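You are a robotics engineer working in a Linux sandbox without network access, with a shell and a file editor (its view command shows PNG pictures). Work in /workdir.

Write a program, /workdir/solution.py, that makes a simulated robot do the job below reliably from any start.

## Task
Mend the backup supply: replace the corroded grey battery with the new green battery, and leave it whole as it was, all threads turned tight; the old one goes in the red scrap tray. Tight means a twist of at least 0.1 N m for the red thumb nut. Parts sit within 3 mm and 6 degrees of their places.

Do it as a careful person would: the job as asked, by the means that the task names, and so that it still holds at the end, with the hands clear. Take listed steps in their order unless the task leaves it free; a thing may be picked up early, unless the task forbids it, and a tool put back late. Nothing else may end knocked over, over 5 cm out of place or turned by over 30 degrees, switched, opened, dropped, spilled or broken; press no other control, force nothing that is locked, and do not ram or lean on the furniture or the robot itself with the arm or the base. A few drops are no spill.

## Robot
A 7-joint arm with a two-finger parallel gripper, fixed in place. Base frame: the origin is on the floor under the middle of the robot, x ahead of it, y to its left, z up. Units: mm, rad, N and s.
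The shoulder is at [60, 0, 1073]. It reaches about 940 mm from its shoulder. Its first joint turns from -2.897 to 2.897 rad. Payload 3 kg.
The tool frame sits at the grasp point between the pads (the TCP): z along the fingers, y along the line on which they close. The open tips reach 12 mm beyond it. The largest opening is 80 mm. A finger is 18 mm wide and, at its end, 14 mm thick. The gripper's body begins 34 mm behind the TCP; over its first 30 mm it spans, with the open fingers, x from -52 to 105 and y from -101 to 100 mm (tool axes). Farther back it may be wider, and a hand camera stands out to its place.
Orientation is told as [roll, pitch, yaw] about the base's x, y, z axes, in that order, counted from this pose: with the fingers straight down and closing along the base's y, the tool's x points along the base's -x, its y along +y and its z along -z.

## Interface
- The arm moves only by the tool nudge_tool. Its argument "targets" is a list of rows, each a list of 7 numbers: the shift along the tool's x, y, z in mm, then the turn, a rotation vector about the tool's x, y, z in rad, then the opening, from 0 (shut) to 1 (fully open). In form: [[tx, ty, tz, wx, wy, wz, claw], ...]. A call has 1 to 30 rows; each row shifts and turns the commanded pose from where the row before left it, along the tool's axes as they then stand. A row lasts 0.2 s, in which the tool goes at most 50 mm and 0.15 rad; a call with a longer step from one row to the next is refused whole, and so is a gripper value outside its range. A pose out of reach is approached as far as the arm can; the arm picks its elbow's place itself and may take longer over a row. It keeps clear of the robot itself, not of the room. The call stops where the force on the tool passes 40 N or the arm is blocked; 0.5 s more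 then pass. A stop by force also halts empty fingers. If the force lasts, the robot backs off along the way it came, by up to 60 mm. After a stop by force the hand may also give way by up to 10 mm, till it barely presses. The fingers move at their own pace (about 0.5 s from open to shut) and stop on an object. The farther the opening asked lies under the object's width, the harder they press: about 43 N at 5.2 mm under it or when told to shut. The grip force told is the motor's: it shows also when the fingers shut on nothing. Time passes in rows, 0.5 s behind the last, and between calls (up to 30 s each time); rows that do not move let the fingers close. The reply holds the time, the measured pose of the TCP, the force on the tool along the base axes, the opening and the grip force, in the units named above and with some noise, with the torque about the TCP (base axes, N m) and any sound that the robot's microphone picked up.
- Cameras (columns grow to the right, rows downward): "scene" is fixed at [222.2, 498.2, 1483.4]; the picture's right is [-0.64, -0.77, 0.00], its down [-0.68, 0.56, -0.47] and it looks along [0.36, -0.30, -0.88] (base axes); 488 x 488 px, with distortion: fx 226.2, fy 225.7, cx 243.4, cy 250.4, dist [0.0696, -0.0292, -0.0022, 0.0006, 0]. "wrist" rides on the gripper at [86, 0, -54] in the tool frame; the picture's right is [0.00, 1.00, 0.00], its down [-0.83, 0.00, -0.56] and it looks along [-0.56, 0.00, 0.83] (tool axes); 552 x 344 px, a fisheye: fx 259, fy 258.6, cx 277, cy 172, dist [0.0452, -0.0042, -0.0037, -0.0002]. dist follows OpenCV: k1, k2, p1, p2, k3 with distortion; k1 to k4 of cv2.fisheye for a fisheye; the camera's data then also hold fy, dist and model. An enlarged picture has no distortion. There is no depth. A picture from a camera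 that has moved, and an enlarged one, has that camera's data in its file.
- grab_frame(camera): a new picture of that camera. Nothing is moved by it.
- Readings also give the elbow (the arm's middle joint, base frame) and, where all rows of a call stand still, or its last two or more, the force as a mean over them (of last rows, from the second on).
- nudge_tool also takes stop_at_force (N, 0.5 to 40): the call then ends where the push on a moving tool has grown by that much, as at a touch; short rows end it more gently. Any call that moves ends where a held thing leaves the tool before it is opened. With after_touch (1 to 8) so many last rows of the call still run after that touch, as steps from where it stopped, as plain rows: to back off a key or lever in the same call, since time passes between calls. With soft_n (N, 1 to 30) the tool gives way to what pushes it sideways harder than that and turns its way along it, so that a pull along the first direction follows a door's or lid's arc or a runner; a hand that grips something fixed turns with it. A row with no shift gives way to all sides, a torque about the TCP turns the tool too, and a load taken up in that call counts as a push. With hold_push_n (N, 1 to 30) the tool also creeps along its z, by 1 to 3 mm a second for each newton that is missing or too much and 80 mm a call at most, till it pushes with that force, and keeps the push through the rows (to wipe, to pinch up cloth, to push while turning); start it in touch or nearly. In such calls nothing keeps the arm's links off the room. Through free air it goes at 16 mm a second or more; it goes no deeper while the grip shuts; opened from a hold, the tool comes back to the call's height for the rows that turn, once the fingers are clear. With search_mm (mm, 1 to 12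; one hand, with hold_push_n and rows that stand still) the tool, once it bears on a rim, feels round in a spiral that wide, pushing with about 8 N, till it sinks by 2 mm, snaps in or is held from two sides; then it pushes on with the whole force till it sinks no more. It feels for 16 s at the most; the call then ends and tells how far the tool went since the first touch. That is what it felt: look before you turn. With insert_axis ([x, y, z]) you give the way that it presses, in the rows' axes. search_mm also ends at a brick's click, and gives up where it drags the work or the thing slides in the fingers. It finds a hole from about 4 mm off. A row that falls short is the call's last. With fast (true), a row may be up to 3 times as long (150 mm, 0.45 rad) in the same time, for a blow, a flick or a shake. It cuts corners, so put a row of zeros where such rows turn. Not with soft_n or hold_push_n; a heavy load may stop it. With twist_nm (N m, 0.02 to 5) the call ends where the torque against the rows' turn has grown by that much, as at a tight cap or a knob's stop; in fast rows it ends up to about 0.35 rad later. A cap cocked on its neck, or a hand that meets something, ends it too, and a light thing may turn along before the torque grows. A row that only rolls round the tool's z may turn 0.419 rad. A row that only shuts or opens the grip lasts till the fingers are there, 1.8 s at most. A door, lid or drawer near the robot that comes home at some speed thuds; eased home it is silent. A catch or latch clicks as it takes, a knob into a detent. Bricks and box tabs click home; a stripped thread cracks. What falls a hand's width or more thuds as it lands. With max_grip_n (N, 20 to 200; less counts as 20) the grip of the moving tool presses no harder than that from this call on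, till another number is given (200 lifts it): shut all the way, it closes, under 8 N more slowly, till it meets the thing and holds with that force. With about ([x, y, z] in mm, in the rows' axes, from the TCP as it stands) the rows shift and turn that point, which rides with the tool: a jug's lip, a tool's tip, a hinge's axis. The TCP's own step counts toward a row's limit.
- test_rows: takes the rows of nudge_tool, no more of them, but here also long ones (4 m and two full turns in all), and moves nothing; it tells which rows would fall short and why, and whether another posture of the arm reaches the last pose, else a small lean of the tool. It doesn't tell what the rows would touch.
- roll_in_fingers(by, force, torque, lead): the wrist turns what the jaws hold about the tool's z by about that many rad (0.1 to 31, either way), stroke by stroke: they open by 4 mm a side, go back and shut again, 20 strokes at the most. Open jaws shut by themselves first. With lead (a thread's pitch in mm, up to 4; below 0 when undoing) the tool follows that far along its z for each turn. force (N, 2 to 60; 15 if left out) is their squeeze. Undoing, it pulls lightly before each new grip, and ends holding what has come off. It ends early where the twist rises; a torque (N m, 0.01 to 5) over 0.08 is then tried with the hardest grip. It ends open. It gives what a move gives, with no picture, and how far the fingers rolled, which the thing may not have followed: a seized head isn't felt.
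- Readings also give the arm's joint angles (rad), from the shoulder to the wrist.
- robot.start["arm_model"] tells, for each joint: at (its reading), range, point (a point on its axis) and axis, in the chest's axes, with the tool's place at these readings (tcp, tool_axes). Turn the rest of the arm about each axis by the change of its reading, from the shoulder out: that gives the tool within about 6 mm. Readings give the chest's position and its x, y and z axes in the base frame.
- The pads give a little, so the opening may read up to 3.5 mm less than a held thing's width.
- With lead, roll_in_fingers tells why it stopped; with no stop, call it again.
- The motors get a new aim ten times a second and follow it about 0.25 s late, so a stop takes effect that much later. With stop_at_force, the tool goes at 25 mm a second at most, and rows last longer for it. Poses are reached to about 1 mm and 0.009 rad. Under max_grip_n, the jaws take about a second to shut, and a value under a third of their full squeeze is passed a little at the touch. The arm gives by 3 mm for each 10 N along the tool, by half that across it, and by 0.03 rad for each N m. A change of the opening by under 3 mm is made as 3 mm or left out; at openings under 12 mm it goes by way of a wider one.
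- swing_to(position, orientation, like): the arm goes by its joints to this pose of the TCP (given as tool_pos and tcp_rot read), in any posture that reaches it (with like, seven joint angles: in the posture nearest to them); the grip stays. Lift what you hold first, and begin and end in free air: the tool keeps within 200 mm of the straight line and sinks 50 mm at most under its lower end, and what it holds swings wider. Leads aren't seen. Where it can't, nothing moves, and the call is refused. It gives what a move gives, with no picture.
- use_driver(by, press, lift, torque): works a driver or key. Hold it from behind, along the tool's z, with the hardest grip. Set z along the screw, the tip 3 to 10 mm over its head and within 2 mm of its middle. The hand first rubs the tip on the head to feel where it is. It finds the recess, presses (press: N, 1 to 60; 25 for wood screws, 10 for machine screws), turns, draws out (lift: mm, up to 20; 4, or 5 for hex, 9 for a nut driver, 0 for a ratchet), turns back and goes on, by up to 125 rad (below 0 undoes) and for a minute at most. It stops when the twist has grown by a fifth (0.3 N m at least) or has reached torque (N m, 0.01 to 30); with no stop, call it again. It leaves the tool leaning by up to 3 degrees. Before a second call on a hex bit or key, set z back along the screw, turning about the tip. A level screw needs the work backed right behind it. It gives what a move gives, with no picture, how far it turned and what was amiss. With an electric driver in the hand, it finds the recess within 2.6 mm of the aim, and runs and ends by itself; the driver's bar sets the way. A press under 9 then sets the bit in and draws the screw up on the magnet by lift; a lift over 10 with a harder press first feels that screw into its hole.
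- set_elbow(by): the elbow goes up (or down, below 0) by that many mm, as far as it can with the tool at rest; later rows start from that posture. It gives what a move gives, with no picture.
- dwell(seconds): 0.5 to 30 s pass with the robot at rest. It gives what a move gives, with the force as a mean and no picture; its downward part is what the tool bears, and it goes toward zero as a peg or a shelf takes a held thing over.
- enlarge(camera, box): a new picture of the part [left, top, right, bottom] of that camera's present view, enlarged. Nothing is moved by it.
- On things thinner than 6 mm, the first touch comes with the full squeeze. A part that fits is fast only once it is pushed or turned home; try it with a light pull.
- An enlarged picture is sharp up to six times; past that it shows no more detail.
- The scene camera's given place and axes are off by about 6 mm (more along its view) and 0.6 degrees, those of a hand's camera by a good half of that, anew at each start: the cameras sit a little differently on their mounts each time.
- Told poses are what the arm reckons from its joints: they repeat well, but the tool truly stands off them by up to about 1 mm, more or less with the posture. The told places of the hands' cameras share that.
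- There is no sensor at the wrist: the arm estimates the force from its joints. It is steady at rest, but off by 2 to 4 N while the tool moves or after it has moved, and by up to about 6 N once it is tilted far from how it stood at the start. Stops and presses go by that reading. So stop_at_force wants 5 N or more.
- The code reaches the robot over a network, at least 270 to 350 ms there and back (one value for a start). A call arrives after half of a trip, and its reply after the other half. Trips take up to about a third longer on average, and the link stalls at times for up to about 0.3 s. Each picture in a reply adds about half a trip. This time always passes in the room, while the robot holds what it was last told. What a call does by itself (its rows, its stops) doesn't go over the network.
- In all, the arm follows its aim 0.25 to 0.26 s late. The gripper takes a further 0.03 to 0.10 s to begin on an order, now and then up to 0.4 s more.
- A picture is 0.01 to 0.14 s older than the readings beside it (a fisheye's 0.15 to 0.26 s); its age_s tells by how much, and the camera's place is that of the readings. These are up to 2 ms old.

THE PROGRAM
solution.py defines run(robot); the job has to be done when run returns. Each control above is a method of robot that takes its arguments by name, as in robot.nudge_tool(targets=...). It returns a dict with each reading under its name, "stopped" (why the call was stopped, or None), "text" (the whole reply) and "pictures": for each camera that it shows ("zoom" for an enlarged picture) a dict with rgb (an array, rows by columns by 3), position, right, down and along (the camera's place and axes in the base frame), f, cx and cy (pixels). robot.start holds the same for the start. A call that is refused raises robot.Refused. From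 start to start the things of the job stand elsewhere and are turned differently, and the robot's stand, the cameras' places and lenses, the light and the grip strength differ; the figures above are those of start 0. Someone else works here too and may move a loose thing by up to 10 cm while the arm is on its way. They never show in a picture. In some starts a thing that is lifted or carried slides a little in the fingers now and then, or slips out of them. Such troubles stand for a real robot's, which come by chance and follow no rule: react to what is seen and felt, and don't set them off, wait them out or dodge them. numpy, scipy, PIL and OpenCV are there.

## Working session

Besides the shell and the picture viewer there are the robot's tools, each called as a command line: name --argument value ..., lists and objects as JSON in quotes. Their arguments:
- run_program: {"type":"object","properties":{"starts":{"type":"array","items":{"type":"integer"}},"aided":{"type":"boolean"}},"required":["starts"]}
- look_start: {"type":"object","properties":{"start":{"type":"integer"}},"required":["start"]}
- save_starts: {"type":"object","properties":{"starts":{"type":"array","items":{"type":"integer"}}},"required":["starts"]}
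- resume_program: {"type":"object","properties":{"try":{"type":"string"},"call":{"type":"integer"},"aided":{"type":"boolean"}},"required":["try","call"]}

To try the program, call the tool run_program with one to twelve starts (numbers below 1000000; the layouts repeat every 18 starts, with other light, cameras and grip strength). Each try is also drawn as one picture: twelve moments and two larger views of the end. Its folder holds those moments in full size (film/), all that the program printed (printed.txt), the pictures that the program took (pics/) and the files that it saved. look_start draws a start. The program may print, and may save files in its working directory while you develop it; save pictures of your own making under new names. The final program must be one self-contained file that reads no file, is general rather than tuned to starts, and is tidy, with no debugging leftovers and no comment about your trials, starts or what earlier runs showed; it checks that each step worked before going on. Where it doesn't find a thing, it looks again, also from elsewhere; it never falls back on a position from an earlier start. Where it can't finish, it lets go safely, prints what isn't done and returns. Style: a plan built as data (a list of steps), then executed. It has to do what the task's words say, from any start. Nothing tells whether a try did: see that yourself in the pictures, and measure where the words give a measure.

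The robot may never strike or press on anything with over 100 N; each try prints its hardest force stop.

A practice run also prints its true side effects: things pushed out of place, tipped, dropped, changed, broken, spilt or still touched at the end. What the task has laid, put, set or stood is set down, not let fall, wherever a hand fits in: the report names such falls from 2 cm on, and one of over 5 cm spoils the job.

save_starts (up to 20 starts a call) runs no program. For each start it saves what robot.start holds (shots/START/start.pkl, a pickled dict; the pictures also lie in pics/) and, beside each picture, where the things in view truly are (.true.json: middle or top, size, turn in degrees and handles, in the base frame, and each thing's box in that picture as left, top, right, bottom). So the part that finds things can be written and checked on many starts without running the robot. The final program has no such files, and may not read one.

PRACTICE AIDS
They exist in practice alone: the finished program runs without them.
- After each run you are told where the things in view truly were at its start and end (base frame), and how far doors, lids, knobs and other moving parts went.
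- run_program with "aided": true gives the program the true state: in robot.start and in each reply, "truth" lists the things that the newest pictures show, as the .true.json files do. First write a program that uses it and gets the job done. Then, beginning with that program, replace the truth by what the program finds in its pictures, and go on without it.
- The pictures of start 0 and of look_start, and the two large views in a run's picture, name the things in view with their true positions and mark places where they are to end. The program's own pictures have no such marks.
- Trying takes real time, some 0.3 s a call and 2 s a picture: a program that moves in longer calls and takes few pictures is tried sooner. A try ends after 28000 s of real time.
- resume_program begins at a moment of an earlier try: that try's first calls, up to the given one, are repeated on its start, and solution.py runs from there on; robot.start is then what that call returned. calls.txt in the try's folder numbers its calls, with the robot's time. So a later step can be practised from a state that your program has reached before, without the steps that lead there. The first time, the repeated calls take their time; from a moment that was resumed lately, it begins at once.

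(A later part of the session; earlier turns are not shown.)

```bash
cd /workdir && cat dev/p5_workplace.py
```

```text
# ---------------------------------------------------------------- what is where

CLEAR = BENCH + 132.0  # over this height nothing is in the way
CELL, CELLS = 10.0, 110
SURE, FAIR = 0.68, 0.5  # qualities of a match
SIDES = (0.0, 1.7, -1.3, 3.1)
PALM = np.array([(x, y, -34) for x in range(-52, 106, 26) for y in range(-100, 101, 25)], float)

# Freedoms of a fit: along x, y, z and about them.
ON_BENCH = (6, 6, 0.3, 0.001, 0.001, 0.06)
PERCHED = (8, 8, 8, 0.15, 0.15, 0.15)
UNCALIBRATED = (10, 10, 10, 0.01, 0.01, 0.05)
IN_SEAT = (0.5, 0.5, 3, 0.02, 0.02, 0.02)
HELD_FAST = (0.3, 0.3, 0.2, 0.001, 0.002, 0.003)
HELD_SLIPPED = (3, 0.4, 3, 0.004, 0.06, 0.006)
HELD_ASKEW = (3, 3, 3, 0.15, 0.1, 0.02)
MOUNT = (4, 4, 10, 0.006, 0.006, 0.006)


def cell_of(points):
    return tuple(np.moveaxis(np.clip(np.round(points[..., :2] / CELL).astype(int) + CELLS, 0, 2 * CELLS), -1, 0))


class Workplace:
    """Keeps track of the parts and of the bare bench."""

    def __init__(self, arm):
        self.arm = arm
        self.mount, self.freedom = np.eye(4), UNCALIBRATED
        self.loose = {}
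        self.seated = frozenset({"old battery", "link", "cover", "nut"})
        self.held, self.in_hand, self.held_is_seen = None, None, False
        self.cells = lattice((0, 0, BENCH), CELL, CELLS)
        self.bare, self.seen = np.zeros((2, *self.cells.shape[:2]))

    def seat(self, name):
        return self.loose["supply"] @ SEATS[name]

    def pose(self, name):
        if name == self.held:
            return self.arm.pose @ self.in_hand
        return self.seat(name) if name in self.seated else self.loose[name]

    def shape(self, name):
        return assembly(self.seated) if name == "supply" else SHAPES[name]

    def bodies(self, but=None):
        return [(self.shape(name), pose) for name, pose in self.loose.items() if name != but]

    def level_at(self, point):
        """The height of the bench, or of the supply or the tray, at this point."""
        stands = [(self.shape(name), self.loose[name]) for name in ("supply", "tray") if name in self.loose]
        return CLEAR - cast(np.array([*point[:2], CLEAR]), -np.array([UP], float), stands)[0][0]

    def settled(self, name, pose):
        """The pose squared up and let down on what lies beneath."""
        solids = SHAPES[name]
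        level = self.level_at(middle_of(solids, pose)) if name in SEATS else BENCH
        return resting(solids, squared(solids, pose), level)

    def note_release(self, seated=False):
        if seated:
            self.seated |= {self.held}
        else:
            self.loose[self.held] = self.settled(self.held, self.pose(self.held))
        self.held = None

    # Moving about

    def depth(self, tool):
        """How far the hand, with what it holds, reaches down among the parts at this pose."""
        lowest = carry(tool, corners_of(hand_shape(80)))[:, 2].min()
        if self.held:
            lowest = min(lowest, carry(tool @ self.in_hand, corners_of(SHAPES[self.held]))[:, 2].min())
        return max(CLEAR - lowest, 0)

    def clear_above(self, tool):
        return raised(tool, self.depth(tool))

    def withdraw(self):
        """Back empty fingers off what they are round, and go up."""
        if not self.held and self.depth(self.arm.pose) > 8:
            self.arm.move(self.arm.pose @ shift(z=-45), pace=20.0)
        if self.depth(self.arm.pose) > 8:
            self.arm.move(self.clear_above(self.arm.pose), pace=20.0)

    def travel(self, goal):
        """Go up, then across to the pose over the goal."""
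        self.withdraw()
        self.arm.mind_elbow()
        self.arm.go([self.clear_above(pose) for pose in self.arm.path(self.clear_above(goal), pace=35.0)])
        self.arm.mind_elbow()
        self.check_hold()

    def check_hold(self):
        if self.held and self.arm.width < 8:
            raise Trouble(f"the {self.held} has slipped out of the fingers")

    # Looking

    def photograph(self):
        """A wrist picture; what the fingers hold is measured in it."""
        view = View(self.arm.call("grab_frame", camera="wrist")["pictures"]["wrist"], self.mount)
        self.check_hold()
        view.hand = [(finger_shape(round(self.arm.width)), self.arm.pose)]
        if self.held:
            self.measure_held(view)
            view.hand.append((SHAPES[self.held], self.pose(self.held)))
        self.chart(view)
        return view

    def measure_held(self, view):
        """Fit the held part with more and more freedom, as long as that fits clearly better."""
        tool, solids, others = self.arm.pose, SHAPES[self.held], view.hand + self.bodies()
        best = (0.3, self.pose(self.held))
        for freedom, reach, slid in ((HELD_FAST, 1.0, 0), (HELD_SLIPPED, 3.0, 0), (HELD_SLIPPED, 9.0, 0),
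                                     (HELD_ASKEW, 9.0, 0), (HELD_ASKEW, 9.0, 0.3), (HELD_ASKEW, 9.0, -0.3)):
            if best[0] < 0.85 and (not slid or best[0] < 0.55):
                pose, support = fit(view, solids, tool @ turn(y=slid) @ self.in_hand, others, freedom, reach, tool)
                best = (support, pose) if support > best[0] + 0.1 else best
        self.held_is_seen, self.in_hand = best[0] > 0.3, inverse(tool) @ best[1]

    def match(self, view, name, rough, reach):
        """Fit a part near a rough pose, lying flat or else perched on something: the quality, and the pose."""
        solids, others = self.shape(name), self.bodies(but=name)
        starts = [(self.settled(name, rough), self.freedom, 0.0)]
        if name in SEATS and any(gap((solids, rough), other) < 15 for other in others):
            starts.append((rough, PERCHED, 0.08))
        best = (0.0, rough)
        for pose, freedom, doubt in starts:
            pose, support = fit(view, solids, pose, others + view.hand, freedom, reach)
            if 0.2 < support < 0.85:
                pose, support = fit(view, solids, pose, others + view.hand, freedom, 3.0)
            like, seen = likeness(view, solids, pose, others + view.hand)
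            quality = support * min(like / 0.5, 1) - doubt
            sunk = BENCH - carry(pose, corners_of(solids))[:, 2].min() if doubt else 0
            if quality > best[0] and seen > 0.15 and sunk < 5:
                best = (quality, pose)
        return best

    def guesses(self, view, name, around, radius):
        """Batches of rough poses of a part, the likeliest first, each with its doubt and its reach."""
        solids, known, last = self.shape(name), self.bodies(but=name), self.loose.get(name)

        def search(rests, count):
            return [pose for rest in rests for _, pose in candidates(view, solids, rest, around, radius, known)[:count]]

        if last is not None:
            yield 0.0, 4.0, [last]
        yield 0.02, 12.0, search([shift(z=BENCH) if last is None else self.settled(name, last)], 4)
        if name in SEATS and last is not None:
            yield 0.02, 12.0, [last, self.seat(name)]
            levels = {BENCH} | {round(self.level_at(spot)) for spot in lattice(around, 30, 1).reshape(-1, 3)}
            for ups in (FACES, RIDGES):
                yield 0.08, 12.0, search([resting(solids, upended(up), level) for up in ups for level in levels], 2)

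    def spot(self, view, name, around=None, radius=140.0):
        """Find a part in a wrist picture: where it was, or else near a point."""
        last, best = self.loose.get(name), (0.0, None)
        around = middle_of(SHAPES[name], last) if around is None else around
        for doubt, reach, poses in self.guesses(view, name, around, radius):
            for rough in poses:
                quality, pose = self.match(view, name, rough, reach)
                quality -= doubt + (0 if last is None else 0.015 * apart(pose, last)[1])
                best = (quality, pose) if quality > best[0] else best
            if best[0] > SURE:
                break
        if best[0] > FAIR:
            self.loose[name] = best[1]
        return best[0] > FAIR

    def sightings(self, picture, name):
        """Points at which a scene picture shows the like of a part, best first."""
        points = []
        for score, pose in candidates(View(picture), self.shape(name), shift(z=BENCH), self.arm.shoulder, 950.0):
            if score > 0.42 and all(np.linalg.norm(pose[:3, 3] - other) > 100 for other in points):
                points.append(pose[:3, 3])
        return points

    def places_to_look(self, name):
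        """Points and sides to look from: where the part was, where the scene camera sees its like, all round."""
        scene = self.arm.robot.start["pictures"]["scene"]
        if name in self.loose:
            yield from itertools.product([middle_of(SHAPES[name], self.loose[name])], SIDES)
        else:
            yield from itertools.product(self.sightings(scene, name)[:1], SIDES[:2])
        ahead = self.arm.bearing(np.add(scene["position"], np.multiply(scene["along"], 900)))
        sweep = [carry(standing(*self.arm.shoulder[:2], ahead + by), (600, 0, 0)) for by in (0, 0.5, -0.5, 1.0, -1.0)]
        for side in SIDES[:2]:
            scene = self.arm.call("grab_frame", camera="scene")["pictures"]["scene"]
            yield from itertools.product(self.sightings(scene, name)[:2] + sweep, [side])

    def vantage(self, point, side=0.0):
        """A pose that shows this point of the bench from this side, beside what the fingers hold."""
        bearing = self.arm.bearing(point) - (0.3 if self.held else 0)
        distance = np.clip(np.linalg.norm((point - self.arm.shoulder)[:2]), 400, 740)
        over = standing(*self.arm.shoulder[:2], bearing, BENCH + 220) @ shift(distance)
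        return over @ turn(z=side) @ shift(-50) @ DOWN

    def find(self, name):
        for point, side in self.places_to_look(name):
            if self.arm.strain(self.vantage(point, side)) < np.inf:
                self.travel(self.vantage(point, side))
                if self.spot(self.photograph(), name, point, 260.0):
                    return
        raise Trouble(f"the {name} is not found")

    def stays(self, name):
        """Measure a part anew; tells whether it is about where it was."""
        name = "supply" if name in self.seated else name
        before = self.loose[name]
        if not self.spot(self.photograph(), name):
            self.find(name)
            return False
        distance, angle = apart(before, self.loose[name])
        return distance < 5 and angle < (0.3 if name == "nut" else 0.08)

    def sits(self, name):
        """Whether a picture shows the part all the way down in its seat."""
        self.withdraw()
        view = self.photograph()
        if not self.spot(view, "supply"):
            self.find("supply")
            view = self.photograph()
        others = [(assembly(self.seated - {name}), self.loose["supply"])] + self.bodies(but="supply") + view.hand
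        pose, support = fit(view, SHAPES[name], self.seat(name), others, IN_SEAT, 4.0)
        distance, angle = apart(self.seat(name), pose)
        return support > 0.4 and distance < 2.2 and angle < 0.07

    def calibrate(self):
        """Find how the wrist camera sits, from pictures of the supply taken from all round."""
        views, outlines, solids = [], [], self.shape("supply")
        for side, height in ((-1.3, 205), (0.2, 175), (1.7, 205), (3.1, 175)):
            x, y = self.loose["supply"][:2, 3]
            self.travel(standing(x, y, self.arm.bearing((x, y)) + side, BENCH + height) @ shift(10) @ DOWN)
            view = self.photograph()
            if not self.spot(view, "supply"):
                raise Trouble("the supply is not where it was seen")
            views.append(view)
            outlines.append(Outline(view, solids, self.loose["supply"], view.hand))
            outlines[-1].search(self.loose["supply"], 0)

        def place(x):
            for view in views:
                view.remount(frame(x[:3], x[3:6]))
            return standing(*(x[6:] + [*last[:2, 3], heading(last)]))

        def misses(x):
            pose = place(x)
            return np.concatenate([outline.misses(pose) for outline in outlines])

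        last, x, sigma = self.loose["supply"], np.zeros(9), np.r_[MOUNT, 20, 20, 0.1]
        for width in (30, 8, 2, 0.8, 0.8):
            x = solve(misses, np.concatenate([outline.weight for outline in outlines]), x, sigma, width)
        pose = place(x)
        if min(outline.support(pose) for outline in outlines) < 0.45:
            raise Trouble("the pictures of the supply do not agree")
        self.mount, self.freedom, self.loose["supply"] = frame(x[:3], x[3:6]), ON_BENCH, pose
        self.bare[:], self.seen[:] = 0, 0
        for view in views:
            self.chart(view)

    # Room on the bench

    def chart(self, view):
        """Note where this picture shows bare bench; near and recent pictures count most."""
        distance = np.linalg.norm(self.cells - view.eye, axis=-1)
        near = (distance < 650) & view.inside(view.project(self.cells))
        if near.any():
            points, unhidden = self.cells[near], near.copy()
            colours, sight = view.colours(points)
            unhidden[near] = sight & (cast(view.eye, unit(points - view.eye), self.bodies())[3] < 0)
            sight = ndimage.binary_erosion(unhidden, np.ones((3, 3)))[near]
            weight, kept = sight * (300 / distance[near]) ** 3, np.where(sight, 0.7, 1)
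            self.bare[near] = kept * self.bare[near] + weight * colours[:, TABLE]
            self.seen[near] = kept * self.seen[near] + weight

    def maps(self, but=None):
        """Maps of the bench: how high things may stand on it, and how far it is to the next thing or edge."""
        known, own = np.zeros((2, *self.bare.shape), np.float32)
        for name, pose in self.loose.items():
            for corners in sorted((carry(pose, s.corners) for s in self.shape(name)), key=lambda c: c[:, 2].max()):
                outline = cv2.convexHull(np.stack(cell_of(corners)[::-1], -1).astype(np.int32))
                cv2.fillConvexPoly(own if name == but else known, outline, corners[:, 2].max() - BENCH)
        free = ((self.bare > 0.6 * self.seen) | (own > 0)) & (known == 0)
        beyond_edge = np.any([free[cell_of(share * self.cells)] for share in np.linspace(0.3, 1, 30)], axis=0)
        strange = ndimage.distance_transform_edt(~free & (known == 0) & beyond_edge)
        roof = BENCH + np.maximum(known, np.minimum(1.9 * CELL * strange, 280))
        return roof, CELL * ndimage.distance_transform_edt(free)

    def judge(self, but=None):
        """A function that tells how awkward a grasp of a part at a pose is for the arm and the hand."""
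        roof, bodies = self.maps(but)[0], self.bodies(but)

        def awkwardness(pose, grasp):
            tool, hand = pose @ grasp.tool, open_hand(grasp.width)
            strain = max(self.arm.strain(tool), self.arm.strain(raised(tool, CLEAR - BENCH)))
            if strain == np.inf:
                return strain
            room = min([carry(tool, corners_of(hand))[:, 2].min() - BENCH] + [gap((hand, tool), b) for b in bodies])
            palm = carry(tool, PALM)
            headroom = (palm[:, 2] - roof[cell_of(palm)]).min()
            return np.inf if room < -1 else strain + max(1.5 - room, 0) + max(10 - headroom, 0) / 6

        return awkwardness

    def parking(self, rest, grasp, next_grasps):
        """A roomy place nearby to set the held part down as `rest` lies, where one of the next grasps can be made."""
        solids, room, awkwardness = SHAPES[self.held], self.maps()[1], self.judge()
        rest = shift(*-middle_of(solids, rest)[:2]) @ rest
        corners = carry(rest, corners_of(solids))
        footprint = np.array(list(itertools.product(*np.linspace(corners.min(0), corners.max(0), 5).T[:2], [0])))
        reach = np.linalg.norm(self.cells[..., :2] - self.arm.shoulder[:2], axis=-1)
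        spots = self.cells[::2, ::2][((room > 30) & (reach > 350) & (reach < 760))[::2, ::2]]
        way, options = np.linalg.norm(spots - self.pose(self.held)[:3, 3], axis=1), []
        for yaw in np.arange(12) * np.pi / 6:
            margin = room[cell_of(spots[:, None] + carry(turn(z=yaw), footprint))].min(1)
            cost = np.where(margin > 20, (100 - np.minimum(margin, 100)) ** 2 / 900 + way / 120, np.inf)
            options += [(cost[k], standing(*spots[k, :2], yaw, 0) @ rest) for k in np.argsort(cost)[:60]]

        def handling(pose):
            cost = awkwardness(pose, grasp) + 0.4 * abs(self.arm.posture(pose @ grasp.tool)[3] - self.arm.roll)
            return cost if cost == np.inf else cost + cheapest(next_grasps, lambda later: awkwardness(pose, later))[0]

        pose = cheapest(options, handling)[1]
        if pose is None:
            raise Trouble(f"there is no room to put the {self.held} down")
        return pose
```

```bash
cd /workdir && cat dev/p6_job.py
```

```text
# ---------------------------------------------------------------- the job

# Heights over its seat: where a part is last measured, where it starts to creep, and over which a stop means
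# that it has to feel round for the way, or is stuck.
Entry = collections.namedtuple("Entry", "look creep short stuck")
ENTRIES = {"new battery": Entry(42, 32, 3.0, 6.0), "link": Entry(25, 11, 3.5, 5.5),
           "cover": Entry(60, 14, 2.0, 5.5), "nut": Entry(20, 11, 6.5, 6.5)}
THREAD = 33.0  # rad that the nut runs freely down its stud
TIGHT = 0.25  # N m; the nut needs 0.1, and the arm's sense of twist is coarse
ATTEMPTS = 5


class Job:
    def __init__(self, robot):
        self.arm = Arm(robot)
        self.work = Workplace(self.arm)

    # Choosing

    def goals(self, name):
        """(cost, pose) options for where a part is to end: its seat, or near the middle of the tray."""
        if name != "old battery":
            return [(0.0, self.work.seat(name))]
        tray, corners, options = self.work.loose["tray"], corners_of(SHAPES[name]), []
        inward = np.clip(2 * unit((self.arm.shoulder - tray[:3, 3]) @ tray[:3, :2]), -1, 1)
        for yaw in np.arange(24) * np.pi / 12:
            play = TRAY_INSIDE - np.abs(carry(turn(z=yaw), corners)[:, :2]).max(0) - 8
            options += [(share + max(15 - play.min(), 0) / 10, tray @ standing(*share * play * inward, yaw, 4))
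                        for share in (0, 0.5, 1) if play.min() > 0]
        return options

    def best_goal(self, name, grasp, awkwardness):
        return cheapest(self.goals(name), lambda goal: awkwardness(goal, grasp))

    def usual_grasps(self, name):
        """(cost, grasp) options with which an upright part can be brought to its goal."""
        awkwardness = self.work.judge(but=name)
        return [(grasp.cost + self.best_goal(name, grasp, awkwardness)[0], grasp) for grasp in USUAL_GRASPS[name]]

    def choose_grasp(self, name):
        """A usual grasp where one can be made, else one to set the part down better with."""
        pose, awkwardness = self.work.pose(name), self.work.judge(but=name)
        usual = self.usual_grasps(name) if tilt_of(pose) < 0.6 else []
        for options in itertools.chain([usual], (other_grasps(name, pose, roll) for roll in (0, 0.14, 0.27, 0.4))):
            grasp = cheapest(options, lambda option: awkwardness(pose, option))[1]
            if grasp is not None:
                return grasp
        raise Trouble(f"the {name} lies where the fingers cannot get at it")

    def present_grasp(self):
        return Grasp(inverse(self.work.in_hand), self.arm.width, 0.0)

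    def suits(self, name):
        """Whether the held part can be brought to its goal as it sits in the fingers."""
        sideways, angle = PLAY[name]
        offsets = [self.work.in_hand @ grasp.tool for grasp in USUAL_GRASPS[name]]
        return (any(np.linalg.norm(off[:2, 3]) < sideways and tilt_of(off) < angle for off in offsets)
                and self.best_goal(name, self.present_grasp(), self.work.judge())[0] < np.inf)

    # Taking

    def reach_round(self, name):
        """Bring the open fingers round a part, measuring it on the way down."""
        arm, work = self.arm, self.work
        for _ in range(5):
            grasp = self.choose_grasp(name)
            work.travel(work.pose(name) @ grasp.tool @ shift(z=-70))
            arm.grip(grasp.width + SLACK + 2)
            if not work.stays(name):
                continue
            if arm.feel(work.pose(name) @ grasp.tool @ shift(z=-28)) or not work.stays(name):
                continue
            goal = work.pose(name) @ grasp.tool
            if not arm.feel(goal, pace=3.0):
                arm.trim(goal)
            if apart(arm.pose, goal)[0] < 3:
                return grasp
        raise Trouble(f"the fingers do not get round the {name}")

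    def unscrew(self):
        for force in (20, 20, 20, 60, 60, 60):
            if "come off" in self.arm.twirl(-31, force)[0]:
                return
        raise Trouble("the nut does not come off its stud")

    def pick(self, name):
        """Grip a part and lift it, slowly at first."""
        arm, work = self.arm, self.work
        grasp = self.reach_round(name)
        off = inverse(arm.pose) @ work.pose(name) @ grasp.tool
        if name == "nut" and name in work.seated:
            self.unscrew()
            off = np.eye(4)
        arm.grip(0)
        if not 0.6 < arm.width / grasp.width < 1.3:
            raise Trouble(f"the fingers missed the {name}")
        work.loose.pop(name, None)
        work.seated -= {name}
        work.held, work.in_hand = name, frame(off[:3, 3] * [1, 0, 1], rotvec_of(off) * [0, 1, 0]) @ inverse(grasp.tool)
        arm.move(raised(arm.pose, 16), pace=2.0)
        work.withdraw()
        work.check_hold()

    def take(self, name):
        """End with the part lifted in a grasp that suits its goal, setting it down to turn it where needed."""
        for _ in range(5):
            if self.work.held != name:
                self.pick(name)
            if self.suits(name):
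                return
            self.put_down()
        raise Trouble(f"the {name} cannot be taken in a way that suits")

    # Putting down

    def tool_for(self, pose):
        return pose @ inverse(self.work.in_hand)

    def land(self, pose, creep, force=6.0):
        """Lower the held part toward a pose till it bears; tells how far over that pose it stopped."""
        arm, goal = self.arm, self.tool_for(pose)
        if not arm.feel(raised(goal, creep)):
            arm.trim(raised(goal, creep), self.work.in_hand[:3, 3])
            arm.feel(raised(goal, -10), force, pace=1.5)
        self.work.check_hold()
        return arm.pose[2, 3] - goal[2, 3]

    def let_go(self, seated=False):
        self.work.note_release(seated)
        self.arm.grip(self.arm.width + SLACK)
        self.work.withdraw()

    def put_down(self):
        """Set the held part on a bare piece of bench, as near to upright as its grasp allows."""
        work, name = self.work, self.work.held
        for _ in range(4):
            rest = best_rest(name, self.present_grasp())[1]
            if rest is None:
                break
            upright = face_up(rest) == UP
            later = self.usual_grasps(name) if upright else sorted(other_grasps(name, rest), key=lambda o: o[0])[:12]
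            pose = work.parking(rest, self.present_grasp(), later)
            work.travel(self.tool_for(pose))
            work.photograph()
            roomy = work.maps()[1][cell_of(carry(pose, corners_of(SHAPES[name])))].min() > 15
            if (roomy and work.judge()(pose, self.present_grasp()) < np.inf
                    and self.land(pose, 8) < (5 if work.held_is_seen else 12)):
                self.let_go()
                work.stays(name)
                return
        raise Trouble(f"the {name} does not come down on the bench")

    def line_up(self, name):
        """Hold the part just over its seat, with both newly measured; the cover hides the supply from there."""
        arm, work, height = self.arm, self.work, ENTRIES[name].look
        for _ in range(5):
            self.take(name)
            work.travel(self.tool_for(work.seat(name) @ shift(45 if name == "cover" else 0, 0, height)))
            if not (work.stays("supply") and self.suits(name)):
                continue
            if name == "cover":
                work.travel(self.tool_for(work.seat(name)))
            if arm.feel(self.tool_for(raised(work.seat(name), height))):
                continue
            if name == "cover" or work.stays("supply") and self.suits(name):
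                return
        raise Trouble(f"the {name} cannot be lined up with its seat")

    def enter(self, name):
        """Bring a part down on its seat, feeling round for the way where it stops short."""
        self.line_up(name)
        seat, entry = self.work.seat(name), ENTRIES[name]
        if self.land(seat, entry.creep, force=5.0 if name == "nut" else 7.0) > entry.short:
            self.arm.feel_round()
            self.arm.press(2, 5)
            if self.work.pose(name)[2, 3] - seat[2, 3] > entry.stuck:
                raise Trouble(f"the {name} does not find its seat")

    def tighten(self):
        """Run the nut down with a light grip, then turn it with a hard one till the twist stops it twice running."""
        run = 0.0
        for _ in range(3):
            stop, rolled = self.arm.twirl(min(THREAD - run, 31), 20)
            run += rolled
            if stop or run > THREAD - 1:
                break
        shallow = self.arm.pose[2, 3] - (self.work.seat("nut") @ USUAL_GRASPS["nut"][0].tool)[2, 3]
        if shallow > 3:
            self.arm.feel(raised(self.arm.pose, 1.5 - shallow), pace=1.5)
        stops = 0
        for _ in range(8):
            stop, rolled = self.arm.twirl(2 if stops else 12, 60, torque=TIGHT)
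            stops = 0 if "torque asked" not in stop else stops + 1 if rolled < 0.5 else 1
            if stops > 1:
                return
        raise Trouble("the nut does not get tight")

    # The actions

    def survey(self, name):
        self.work.find(name)
        self.work.calibrate()

    def locate(self, name):
        self.work.find(name)

    def set_aside(self, name):
        if not self.is_aside(name):
            if self.work.held != name:
                self.pick(name)
            self.put_down()

    def scrap(self, name):
        work = self.work
        for _ in range(4):
            if self.is_in_tray(name):
                return
            self.take(name)
            goal = self.best_goal(name, self.present_grasp(), work.judge())[1]
            in_tray = inverse(work.loose["tray"]) @ goal
            work.travel(self.tool_for(goal))
            if work.stays("tray") and self.suits(name) and self.land(work.loose["tray"] @ in_tray, 8) < 5:
                return self.let_go()
        raise Trouble(f"the {name} does not come down in the tray")

    def insert(self, name):
        self.enter(name)
        self.let_go(seated=True)

    def plug_in(self, name):
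        """Push the link home; if it is not heard to snap, push on it once more with shut fingers."""
        arm = self.arm
        arm.heard = ""
        self.enter(name)
        arm.press(30, 12)
        arm.press(2, 10)
        self.let_go(seated=True)
        if "snap" not in arm.heard:
            arm.grip(0)
            self.work.stays("supply")
            on_top = raised(self.work.seat(name) @ self.choose_grasp(name).tool, 14)
            arm.feel(raised(on_top, -6))
            arm.press(30, 10)
            arm.feel(raised(arm.pose, -4), force=10.0, pace=0.5)
            arm.press(2, 10)

    def screw_on(self, name):
        self.enter(name)
        self.arm.press(4, 6)
        self.work.check_hold()
        self.work.note_release(seated=True)
        self.tighten()
        self.arm.grip(USUAL_GRASPS[name][0].width + SLACK)

    def stand_clear(self, name):
        self.work.travel(self.work.vantage(self.work.pose(name)[:3, 3]))

    # The checks

    def is_known(self, name):
        return name in self.work.loose

    def is_aside(self, name):
        work = self.work
        return name in work.loose and gap((SHAPES[name], work.pose(name)), (SHAPES["supply"], work.pose("supply"))) > 15

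    def is_in_tray(self, name):
        if name not in self.work.loose:
            return False
        corners = carry(inverse(self.work.pose("tray")) @ self.work.pose(name), corners_of(SHAPES[name]))
        return bool((np.abs(corners[:, :2]) < TRAY_INSIDE + 3).all()) and tilt_of(self.work.pose(name)) < 0.1

    def is_seen_in_tray(self, name):
        self.work.find("tray")
        self.work.stays(name)
        return self.is_in_tray(name)

    def is_seated(self, name):
        """A part that is not seen in its seat counts as loose from then on; the nut may be on its thread."""
        if self.work.sits(name):
            return True
        if name != "nut":
            self.work.seated -= {name}
            self.work.loose[name] = self.work.seat(name)
        return False

    # Mending and giving up

    def recover(self, name):
        """Get clear, and look for the part if it is not in the fingers."""
        arm, work = self.arm, self.work
        if work.held:
            arm.grip(0)
            if arm.width < 8:
                work.note_release()
        elif arm.opening == 0 and arm.width > 2:
            arm.grip(arm.width + SLACK)
        work.withdraw()
        if name in work.loose:
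            work.find(name)

    def carry_out(self, step):
        """Do a step till its check holds; tells whether it did."""
        for attempt in range(ATTEMPTS):
            try:
                if attempt:
                    self.recover(step.part)
                step.action(self, step.part)
                if step.check(self, step.part):
                    return True
                print(f"Tried to {step.title}, but the check does not bear it out.")
            except MISHAPS as mishap:
                print(f"Tried to {step.title}, but {mishap}.")
        return False

    def give_up(self):
        """Set down what is held, wherever that can be done, and take the hand clear."""
        arm, work = self.arm, self.work
        with contextlib.suppress(*MISHAPS):
            self.recover(None)
            if work.held:
                self.put_down()
        with contextlib.suppress(*MISHAPS):
            if work.held and arm.feel(raised(arm.pose, BENCH - arm.pose[2, 3])):
                self.let_go()
            work.withdraw()


Step = collections.namedtuple("Step", "title part action check")
PLAN = [
    Step("find the supply", "supply", Job.survey, Job.is_known),
    Step("find the new battery", "new battery", Job.locate, Job.is_known),
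    Step("find the scrap tray", "tray", Job.locate, Job.is_known),
    Step("undo the thumb nut and set it aside", "nut", Job.set_aside, Job.is_aside),
    Step("lift off the cover", "cover", Job.set_aside, Job.is_aside),
    Step("pull out the link", "link", Job.set_aside, Job.is_aside),
    Step("put the old battery in the scrap tray", "old battery", Job.scrap, Job.is_seen_in_tray),
    Step("put the new battery in", "new battery", Job.insert, Job.is_seated),
    Step("plug the link in", "link", Job.plug_in, Job.is_seated),
    Step("put the cover on", "cover", Job.insert, Job.is_seated),
    Step("turn the thumb nut on tight", "nut", Job.screw_on, Job.is_seated),
    Step("make sure of the old battery in the tray", "old battery", Job.scrap, Job.is_seen_in_tray),
    Step("take the hand clear", "supply", Job.stand_clear, Job.is_known),
]


def run(robot):
    job = Job(robot)
    for index, step in enumerate(PLAN):
        if not job.carry_out(step):
            job.give_up()
            print("Not done: " + "; ".join(left.title for left in PLAN[index:]) + ".")
            return
    print("Done: the new battery is in, the supply is closed, and the old battery is in the scrap tray.")
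```

```bash
cd /workdir && cat dev/instrument.py dev/lib.py dev/lg.sh; ls; ls tries 2>/dev/null | tail -20
```

```text
# ================================================================ DEV ONLY: logging
import pickle as _pk, time as _tm, traceback as _tb, warnings as _w
_w.simplefilter('ignore'); np.set_printoptions(suppress=True)
_L = open('log.txt', 'w'); _S = dict(n=0, pic=0, truth={}, job=None, t=0)
def _log(*a):
    _L.write(" ".join(map(str, a)) + "\n"); _L.flush()
def _p(P):
    if P is None: return 'None'
    return '[%.1f %.1f %.1f|%.1f %.1f %.1f]' % (*P[:3, 3], *np.degrees(Rotation.from_matrix(P[:3, :3]).as_euler('xyz')))
_NAMES = {'small backup supply': 'supply', 'new green battery': 'new battery', 'battery cover': 'cover', 'red thumb nut': 'nut',
          'corroded grey battery': 'old battery', 'red scrap tray': 'tray'}
def _state():
    w = _S['job'].work
    return {k: (dict(v) if isinstance(v, dict) else v) for k, v in vars(w).items() if k not in ('arm', 'cells', 'bare', 'seen')}
_call = Arm.call
def _logged(self, control, **a):
    r = _call(self, control, **a); _S['n'] += 1; _S['t'] = r.get('t', _S['t'])
    d = {k: v for k, v in a.items() if k != 'targets'}
    if 'targets' in a: d['n'] = len(a['targets']); d['sum'] = np.round(np.sum(a['targets'], 0)[:6], 2).tolist(); d['o'] = round(a['targets'][-1][6] * 80)
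    st = r.get('stopped'); st = 'TOUCH' if st and 'changed by as much' in st else st
    ex = {k: v for k, v in r.items() if k not in ('text', 'truth', 'pictures', 'chest position', 'chest axes', 'elbow', 'joint angles', 'stopped', 't', 'tool_pos', 'tcp_rot', 'ft_force', 'moment', 'width', 'finger_force') and 'allow' not in k and control != 'set_elbow' and not (k.startswith('stopped in') and st == 'TOUCH')}
    if control != 'grab_frame':
        _log(f"  #{_S['n']} t{_S['t']} {control[:5]} {d} -> {r.get('tool_pos')} {r.get('tcp_rot')} F{r.get('ft_force')} M{r.get('moment')} w{r.get('width')} j357 {np.round(r.get('joint angles', [0]*7), 2)[2::2].tolist()}", st or '', ex or '')
    for x in r.get('truth') or []:
        nm = _NAMES.get(x['name'], 'link' if 'link' in x['name'] or 'plug' in x['name'] else None)
        if nm and r.get('pictures'): _S['truth'][nm] = dict(x, at=_S['n'])
    for cam, pic in (r.get('pictures') or {}).items():
        _S['pic'] += 1; _log(f"  #{_S['n']} picture {_S['pic']} {cam}")
        q = dict(pic); q['png'] = cv2.imencode('.png', q.pop('rgb'))[1]
        _S['last'] = dict(picture=q, cam=cam, tool=self.pose, width=self.width, before=_state(), truth=r.get('truth'), call=_S['n'])
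        _dump()
    return r
def _dump():
    _S['last']['after'] = _state(); _pk.dump(_S['last'], open('v%03d.pkl' % _S['pic'], 'wb'))
Arm.call = _logged
def _err(name, P):
    x = _S['truth'].get(name)
    if not x or x['at'] != _S['n']: return ''
    c = x.get('centre', x.get('top')); e = carry(P, ball_of(SHAPES[name])[0]) - c
    return 'err %.1f %.1f %.1f yaw %.1f tilt %s' % (*e, np.degrees(wrap(heading(P) - np.radians(x['yaw']))), x.get('tilt'))
def _wrap(cls, name, after):
    f = getattr(cls, name)
    def g(self, *a, **k):
        t = _tm.process_time(); r = f(self, *a, **k); after(self, r, _tm.process_time() - t, *a, **k); return r
    setattr(cls, name, g)
_fit = fit
def _sups(): return '/'.join('%.0f' % (100 * x) for x in _S.pop('sups', []))
_wrap(Workplace, 'match', lambda s, r, t, v, name, pose, reach, *a, **k: _log(f"      match {name} reach {reach} q {r[0]:.2f} sups {_sups()} {_p(r[1])} moved {apart(pose, r[1])[0]:.2f} {_err(name, r[1])} ({t:.1f}s)"))
_wrap(Workplace, 'spot', lambda s, r, t, v, name, *a, **k: (_dump(), t > 3 or not r) [1] and _log(f'      spot {name} {r} {_p(s.loose.get(name))} ({t:.1f}s)'))
_wrap(Job, 'choose_grasp', lambda s, r, t, name: _log(f'      grasp {name} {_p(r.tool @ DOWN)} w{r.width} posture {np.round(s.arm.posture(s.work.pose(name) @ r.tool), 2)} ({t:.1f}s)'))
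_wrap(Workplace, 'measure_held', lambda s, r, t, *a: (_log(f"      held {s.held} seen {s.held_is_seen} sups {_sups()} tool in part {_p(inverse(s.in_hand) @ DOWN)} {_err(s.held, s.pose(s.held))}"), _dump()))
_wrap(Workplace, 'calibrate', lambda s, r, t: (_log('      mount', _p(s.mount), 'supply', _p(s.loose['supply']), _err('supply', s.loose['supply'])), _dump()))
def _map(s, r, t, *a):
    roof, room = s.maps(); im = np.dstack([np.clip(roof - BENCH, 0, 255), np.clip(room * 2, 0, 255), 255 * (room > 0)]).astype(np.uint8)
    im[cell_of(carry(r, corners_of(SHAPES[s.held])))] = (255, 255, 255); cv2.imwrite('map%03d.png' % _S['n'], im)
    _log(f"      parking {s.held} {_p(r)} room {room[cell_of(r[:3, 3])]:.0f} ({t:.1f}s)")
_wrap(Workplace, 'parking', _map)
_wrap(Job, 'land', lambda s, r, t, *a, **k: _log(f"      landed {r:.2f} over"))
def _fit_log(view, solids, pose, others, sigma, *a, **k):
    r = _fit(view, solids, pose, others, sigma, *a, **k); _S.setdefault('sups', []).append(r[1])
    if sigma is IN_SEAT: _log(f"      in seat {_p(inverse(pose) @ r[0])} sup {_sups()}")
    return r
fit = _fit_log
_init = Job.__init__
def _job_init(self, robot):
    _init(self, robot); _S['job'] = self
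Job.__init__ = _job_init
def _step(title, f):
    def g(job, *a):
        _log(f"== {title} (call {_S['n']}, t {_S['t']})")
        _pk.dump(dict(_state(), bare=job.work.bare.astype(np.float16), seen=job.work.seen.astype(np.float16), opening=job.arm.opening), open('state%03d.pkl' % _S['n'], 'wb'))
        try: return f(job, *a)
        except Exception as e:
            _log('!! ', repr(e)); _log(''.join(_tb.format_exc().splitlines(True)[-8:]) if not isinstance(e, Trouble) else ''); raise
    return g
PLAN = [st._replace(action=_step(st.title, st.action)) for st in PLAN]
_print = print
def print(*a): _print(*a); _log('>> ', *a)
import glob as _g
for _f in sorted(_g.glob('/workdir/dev/p[0-9]_*.py')): exec(compile(open(_f).read(), _f, 'exec'))
exec(open('/workdir/dev/tools.py').read())
def overlay(view, bodies, k=2, which=None, rot=True):
    im = cv2.resize(np.clip(view.raw,0,255).astype(np.uint8), None, fx=k, fy=k, interpolation=cv2.INTER_CUBIC)
    for i,(s,p) in enumerate(bodies):
        if which is not None and i not in which: continue
        o = Outline(view, s, p, bodies[:i]+bodies[i+1:]); px = view.project(carry(p,o.points)); o.search(p,0)
        good = o.found & (np.abs(o.misses(p))<1) if len(px) else []
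        for q,g in zip(px,good):
            x,y = np.round((q+0.5)*k-0.5).astype(int); im[y,x] = (0,255,255) if g else (255,0,255); im[y,min(x+1,im.shape[1]-1)] = im[y,x]
    return np.ascontiguousarray(im[::-1,::-1]) if rot else im
def rectify(view, pose, xr, yr, k=6, tick=5):
    xs=np.arange(xr[0],xr[1],1/k); ys=np.arange(yr[1],yr[0],-1/k)
    P=np.stack([*np.meshgrid(xs,ys),np.zeros((len(ys),len(xs)))],-1)
    im=cv2.remap(view.raw, view.project(carry(pose,P)).astype(np.float32), None, cv2.INTER_CUBIC)
    im=(255*(np.clip(im,0,255)/255)**0.75).astype(np.uint8)
    for x in range(int(np.ceil(xr[0]/tick))*tick,xr[1],tick):
        c=int(round((x-xr[0])*k)); im[::4,c]=(255,255,0)
        if x%(2*tick)==0: cv2.putText(im,str(x),(c+1,10),0,0.35,(0,255,255),1)
    for y in range(int(np.ceil(yr[0]/tick))*tick+tick,yr[1],tick):
        c=int(round((yr[1]-y)*k)); im[c,::4]=(255,255,0)
        if y%(2*tick)==0: cv2.putText(im,str(y),(1,c-1),0,0.35,(0,255,255),1)
    return im
def rec(run, k):
    d = load(glob.glob(f'/workdir/runs/{run:03d}_*')[0] + f'/v{k:03d}') if isinstance(run,int) else load(run+f'/v{k:03d}')
    d['picture']['rgb'] = cv2.imdecode(d['picture']['png'], cv2.IMREAD_COLOR); st = d['after']
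    v = View(d['picture'], st['mount'] if d['cam'] == 'wrist' else None)
    bodies = {n: (assembly(st['seated']) if n == 'supply' else SHAPES[n], p) for n, p in st['loose'].items()}
    if d['cam'] == 'wrist': v.hand = [(finger_shape(round(d['width'])), d['tool'])]
    if st['held']: bodies[st['held']] = (SHAPES[st['held']], d['tool'] @ st['in_hand'])
    return v, bodies, d
#!/bin/bash
# lg.sh run_dir_glob 'from pattern' [lines]
f=$(ls -d /workdir/runs/$1*/ | head -1)log.txt
awk -v p="$2" 'index($0,p){s=1} s' $f | sed -e "s/{'mean force[^}]*\]}//; s/'mean force': \[[^]]*\]//; s/'stop_at_force'/saf/; s/'sum'://; s/, / /g; s/'//g; s/ M\[[^]]*\]//" | grep -v "reach 12.0 q 0.[01]" | cut -c1-${W:-190} | head -${3:-40}
dev
dev_bak_016
dev_bak_017
pics
runs
shots
solution.py
start0
```

```bash
cd /workdir && W=230 dev/lg.sh 027_start24 '== turn the thumb nut on' 40; echo; W=200 dev/lg.sh 027_start24 '== undo' 40
```

```text
== turn the thumb nut on tight (call 185 t 577.8)
      grasp nut [0.0 0.0 15.0|0.0 0.0 -150.0] w18 posture [554.94   0.     0.54  -2.16] (0.1s)
  #186 t581.9 nudge {n: 13  [121.76 -114.9 11.98 -0.01 0.0 -1.13] o: 34} -> [659.9 -199.5 882.7] [0.0 -0.002 2.621] F[-0.2 -0.3 0.1] w33.6 j357 [0.21 -0.14 -2.85]  
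  #187 t583.1 nudge {n: 1  [0.0 -0.0 0.0 -0.0 0.0 -0.0] o: 38} -> [659.8 -199.5 882.9] [0.0 -0.002 2.62] F[-0.1 -0.4 0.0] w37.5 j357 [0.21 -0.14 -2.85]  
  #188 picture 42 wrist
      match nut reach 4.0 q 1.00 sups 100 [659.8 -199.0 740.0|-0.0 0.0 -59.8] moved 0.13 err 0.8 1.0 0.5 yaw 16.2 tilt 0 (0.0s)
  #189 t588.6 nudge {saf: 8.0 n: 20  [-0.13 -0.46 99.91 0.0 0.0 -0.0] o: 38} -> [659.4 -199.4 783.1] [0.004 0.005 2.62] F[0.9 -0.3 -1.0] w37.5 j357 [0.17 -0.21 -2.8]  
  #190 picture 43 wrist
      match nut reach 4.0 q 0.00 sups 0 [659.8 -199.0 740.0|-0.0 0.0 -59.8] moved 0.00 err 49.8 -62.0 0.5 yaw 19.2 tilt 0 (0.0s)
      match nut reach 12.0 q 1.00 sups 100 [611.5 -136.6 740.0|0.0 0.0 -49.8] moved 7.58 err 1.5 0.4 0.5 yaw 29.2 tilt 0 (0.0s)
      match nut reach 12.0 q 1.00 sups 100 [611.5 -136.6 740.0|0.0 0.0 -29.8] moved 7.61 err 1.5 0.4 0.5 yaw 49.2 tilt 0 (0.0s)
      match nut reach 12.0 q 1.00 sups 100 [611.5 -136.6 740.0|0.0 0.0 40.1] moved 7.58 err 1.5 0.4 0.5 yaw 119.1 tilt 0 (0.0s)
      match nut reach 12.0 q 1.00 sups 100 [611.6 -136.6 740.0|0.0 0.0 60.2] moved 7.62 err 1.6 0.4 0.5 yaw 139.2 tilt 0 (0.0s)
!!  Trouble(the nut lies where the fingers cannot get at it)

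>>  Tried to turn the thumb nut on tight but the nut lies where the fingers cannot get at it.
  #191 t591.7 nudge {n: 4  [-0.0 -0.0 -45.0 0.0 -0.0 -0.0] o: 38} -> [659.9 -199.4 828.0] [0.004 0.005 2.62] F[2.9 1.2 -1.1] w37.5 j357 [0.2 -0.19 -2.82]  
  #192 t593.6 nudge {n: 5  [0.28 0.22 -55.26 0.0 -0.0 0.0] o: 38} -> [660.0 -199.7 883.6] [0.004 0.005 2.62] F[2.3 -0.7 -3.1] w37.5 j357 [0.22 -0.16 -2.83]  
  #193 t597.6 nudge {n: 16  [-48.55 28.16 -38.46 -0.0 -0.0 1.43] o: 38} -> [611.5 -162.3 921.8] [-0.003 0.004 1.19] F[1.3 -0.3 -0.9] w37.5 j357 [0.03 -0.02 -1.46]  
  #194 t601.7 nudge {n: 16  [21.13 52.1 -38.29 -0.0 -0.0 1.43] o: 38} -> [562.4 -124.7 960.1] [0.002 -0.002 -0.243] F[1.0 -0.3 -1.9] w37.5 j357 [-0.07 0.01 -0.0]  
  #195 picture 44 wrist
      match nut reach 4.0 q 1.00 sups 100 [610.8 -137.0 740.0|0.0 0.0 -49.8] moved 0.85 err 0.8 -0.0 0.5 yaw 29.2 tilt 0 (0.0s)
== turn the thumb nut on tight (call 195 t 601.7)
!!  Trouble(the nut lies where the fingers cannot get at it)

>>  Tried to turn the thumb nut on tight but the nut lies where the fingers cannot get at it.
  #196 t603.7 nudge {n: 1  [0.09 -0.27 0.1 0.0 0.0 0.0] o: 38} -> [562.5 -124.7 960.1] [0.002 0.0 -0.243] F[1.0 -0.2 -1.9] w37.5 j357 [-0.07 0.01 -0.01]  
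  #197 picture 45 wrist
      match nut reach 4.0 q 0.95 sups 96 [610.8 -137.0 740.0|0.0 -0.0 -49.9] moved 0.02 err 0.8 -0.0 0.5 yaw 29.1 tilt 0 (0.0s)
== turn the thumb nut on tight (call 197 t 603.7)
!!  Trouble(the nut lies where the fingers cannot get at it)

>>  Tried to turn the thumb nut on tight but the nut lies where the fingers cannot get at it.
  #198 t605.6 nudge {n: 1  [0.18 -0.31 0.1 0.0 -0.0 0.0] o: 38} -> [562.7 -124.7 960.2] [-0.005 0.005 -0.243] F[0.4 -0.4 -1.6] w37.5 j357 [-0.07 -0.0 0.0]  
  #199 picture 46 wrist
      match nut reach 4.0 q 0.91 sups 91 [610.9 -137.1 740.0|0.0 0.0 -49.9] moved 0.14 err 0.9 -0.1 0.5 yaw 29.1 tilt 0 (0.0s)
== turn the thumb nut on tight (call 199 t 605.6)
!!  Trouble(the nut lies where the fingers cannot get at it)

>>  Tried to turn the thumb nut on tight but the nut lies where the fingers cannot get at it.

== undo the thumb nut and set it aside (call 17 t 41.9)
      grasp nut [0.0 0.0 15.0|0.0 0.0 -150.0] w18 posture [386.27   0.     0.45  -1.65] (0.1s)
  #18 t49.4 nudge {n: 28  [-4.33 173.89 40.75 -0.0 0.0 -2.61] o: 80} -> [492.7 -194.0 919.3] [-0.002 0.003 2.006] F[1.0 -2.2 -1.2] w80.0 j357 [0.05 -0.0 -2.42]  
  #19 t51.3 nudge {n: 1  [0.0 -0.0 0.0 0.0 -0.0 -0.0] o: 38} -> [492.7 -194.1 919.3] [-0.002 0.002 2.014] F[1.0 -2.3 -1.6] w38.0 j357 [0.05 -0.0 -2.43]  
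  #20 picture 8 wrist
      match supply reach 4.0 q 1.00 sups 100 [495.0 -167.2 740.1|0.0 0.0 -94.8] moved 0.27 err 1.0 0.8 0.6 yaw -0.8 tilt 0 (0.1s)
  #21 t54.7 nudge {saf: 8.0 n: 9  [-0.0 0.02 41.22 -0.0 -0.0 0.0] o: 38} -> [493.0 -193.9 877.7] [-0.002 0.002 2.003] F[1.6 -1.0 1.1] w38.0 j357 [0.05 -0.01 -2.42]  
  #22 picture 9 wrist
      match supply reach 4.0 q 1.00 sups 100 [495.0 -166.8 740.1|-0.0 0.0 -94.8] moved 0.33 err 1.0 1.1 0.6 yaw -0.8 tilt 0 (0.1s)
  #23 t58.1 nudge {saf: 8.0 n: 10  [-0.19 0.19 27.65 -0.0 -0.0 -0.01] o: 38} -> [493.2 -194.2 849.3] [-0.002 0.002 2.012] F[1.8 -0.6 0.5] w38.0 j357 [0.05 -0.02 -2.42]  
  #24 t59.1 nudge {n: 1  [-0.31 0.12 -0.45 -0.0 -0.0 -0.0] o: 38} -> [492.1 -193.3 850.4] [-0.002 0.002 2.012] F[1.3 -1.0 0.6] w38.0 j357 [0.05 -0.02 -2.42]  
  #25 t60.1 nudge {n: 1  [0.46 -0.24 0.21 -0.0 -0.0 -0.0] o: 38} -> [493.1 -194.1 850.2] [-0.002 0.002 2.012] F[1.5 -1.4 1.3] w38.0 j357 [0.05 -0.02 -2.42]  
  #26 t132.4 roll_ {by: -31 lead: -1.0 force: 20} -> [491.3 -194.5 852.9] [0.009 -0.007 -2.691] F[1.6 -0.5 -1.3] w28.1 j357 [0.86 -0.5 -3.65]  { fingers rolled: -17.279 strokes: 7}
  #27 t202.6 roll_ {by: -31 lead: -1.0 force: 20} -> [491.3 -194.1 856.1] [0.009 -0.003 -2.681] F[1.5 -0.5 0.4] w28.1 j357 [0.9 -0.52 -3.65]  { fingers rolled: -15.708 strokes: 6}
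  #28 t258.4 roll_ {by: -31 lead: -1.0 force: 20} -> [491.2 -193.6 862.2] [0.008 -0.002 -2.675] F[1.7 1.0 -0.4] w17.0 j357 [0.97 -0.52 -3.66] it has come off its thread and is still held {fingers roll
  #29 t259.4 nudge {n: 1  [-0.0 0.0 0.0 0.0 0.0 -0.0] o: 0} -> [491.2 -193.6 862.2] [0.008 -0.002 -2.675] F[1.7 0.9 -0.4] w16.6 j357 [0.97 -0.52 -3.66]  
  #30 t262.6 nudge {n: 12  [-0.03 0.13 -16.0 0.0 0.0 -0.0] o: 0} -> [491.1 -193.9 878.7] [0.008 -0.002 -2.675] F[0.7 -1.2 0.1] w16.6 j357 [1.3 -0.82 -3.45]  
  #31 t263.7 nudge {n: 1  [-0.02 0.07 -8.37 0.0 0.0 -0.0] o: 0} -> [491.0 -194.0 886.9] [0.008 -0.002 -2.675] F[0.7 -1.0 -0.2] w16.6 j357 [1.34 -0.8 -3.47]  
      parking nut [660.0 -200.0 740.0|0.0 0.0 -60.0] room 100 (3.0s)
  #32 t268.0 set_e {by: 150} -> [491.1 -194.1 887.0] [0.008 0.0 -2.675] F[0.6 -1.9 -0.8] w16.6 j357 [1.26 -0.64 -3.57]  
  #33 t271.1 nudge {n: 11  [161.95 9.82 0.36 0.01 -0.0 0.99] o: 0} -> [660.3 -199.3 887.3] [0.0 0.0 2.62] F[0.7 -1.7 -0.9] w16.6 j357 [0.8 -0.61 -2.56]  
  #34 t272.9 set_e {by: 150} -> [660.7 -198.8 886.9] [0.0 0.0 2.622] F[2.1 0.0 0.9] w16.6 j357 [0.28 -0.19 -2.82]  
  #35 picture 10 wrist
      held nut seen True sups 0/100 tool in part [-0.7 -0.7 17.5|0.0 0.1 -150.0] err 1.6 -0.1 -0.1 yaw 16.2 tilt 0
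  #36 t279.3 nudge {saf: 8.0 n: 25  [-1.07 1.6 121.4 -0.0 0.0 0.0] o: 0} -> [658.7 -201.7 764.8] [0.0 0.0 2.611] F[0.7 0.3 -2.1] w16.6 j357 [0.22 -0.27 -2.76]  
  #37 t280.3 nudge {n: 1  [-0.39 -1.14 -0.42 0.0 0.0 -0.0] o: 0} -> [659.5 -199.7 764.4] [0.0 0.0 2.611] F[0.9 0.1 -2.5] w16.6 j357 [0.22 -0.27 -2.76]  
  #38 t281.4 nudge {n: 1  [-0.2 0.14 -0.66 0.0 0.0 -0.0] o: 0} -> [659.5 -200.1 765.5] [0.0 0.0 2.611] F[1.5 0.0 -2.9] w16.6 j357 [0.22 -0.27 -2.76]  
  #39 t282.4 nudge {n: 1  [-0.32 -0.07 -0.0 0.0 0.0 -0.0] o: 0} -> [659.4 -200.0 765.4] [0.0 0.0 2.611] F[1.4 0.1 -3.1] w16.6 j357 [0.22 -0.27 -2.76]  
  #40 t285.0 nudge {saf: 6.0 n: 12  [-0.45 -0.08 17.9 -0.0 0.0 -0.01] o: 0} -> [659.1 -200.0 757.7] [0.0 0.0 2.62] F[0.1 0.0 -2.6] w16.6 j357 [0.22 -0.28 -2.76] TOUCH 
      landed 0.20 over
  #41 t286.2 nudge {n: 1  [0.0 -0.0 0.0 0.0 0.0 -0.0] o: 35} -> [658.8 -200.4 757.8] [0.0 0.0 2.62] F[-0.2 0.6 -2.7] w34.5 j357 [0.22 -0.28 -2.76]  
  #42 t287.8 nudge {n: 4  [0.0 0.0 -45.0 0.0 0.0 -0.0] o: 35} -> [658.7 -199.6 802.6] [0.0 0.0 2.622] F[0.4 -0.7 -2.5] w34.5 j357 [0.25 -0.26 -2.78]  
  #43 t290.0 nudge {n: 7  [0.0 -0.0 -80.4 0.0 0.0 -0.0] o: 35} -> [658.9 -200.2 883.3] [0.0 0.0 2.62] F[-0.1 -0.7 -0.4] w34.5 j357 [0.3 -0.21 -2.81]  
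  #44 picture 11 wrist
      match nut reach 4.0 q 1.00 sups 100 [659.7 -198.9 740.0|-0.0 0.0 -59.8] moved 1.40 err 0.7 1.1 0.5 yaw 16.2 tilt 0 (0.0s)
== lift off the cover (call 44 t 290.0)
      grasp cover [-3.0 0.0 62.0|0.0 0.0 180.0] w16 posture [370.12   0.     0.43  -1.  ] (0.1s)
  #45 t294.0 nudge {n: 13  [-131.84 99.33 -36.77 0.0 -0.0 1.13] o: 35} -> [497.0 -133.4 919.5] [0.002 0.0 1.484] F[1.2 1.0 -2.2] w34.5 j357 [0.22 0.0 -1.78]  
  #46 t295.0 nudge {n: 1  [0.0 0.0 0.0 0.0 -0.0 0.0] o: 36} -> [497.0 -133.3 919.4] [0.002 0.0 1.485] F[0.9 1.1 -1.8] w34.5 j357 [0.22 0.0 -1.78]  
  #47 picture 12 wrist
```

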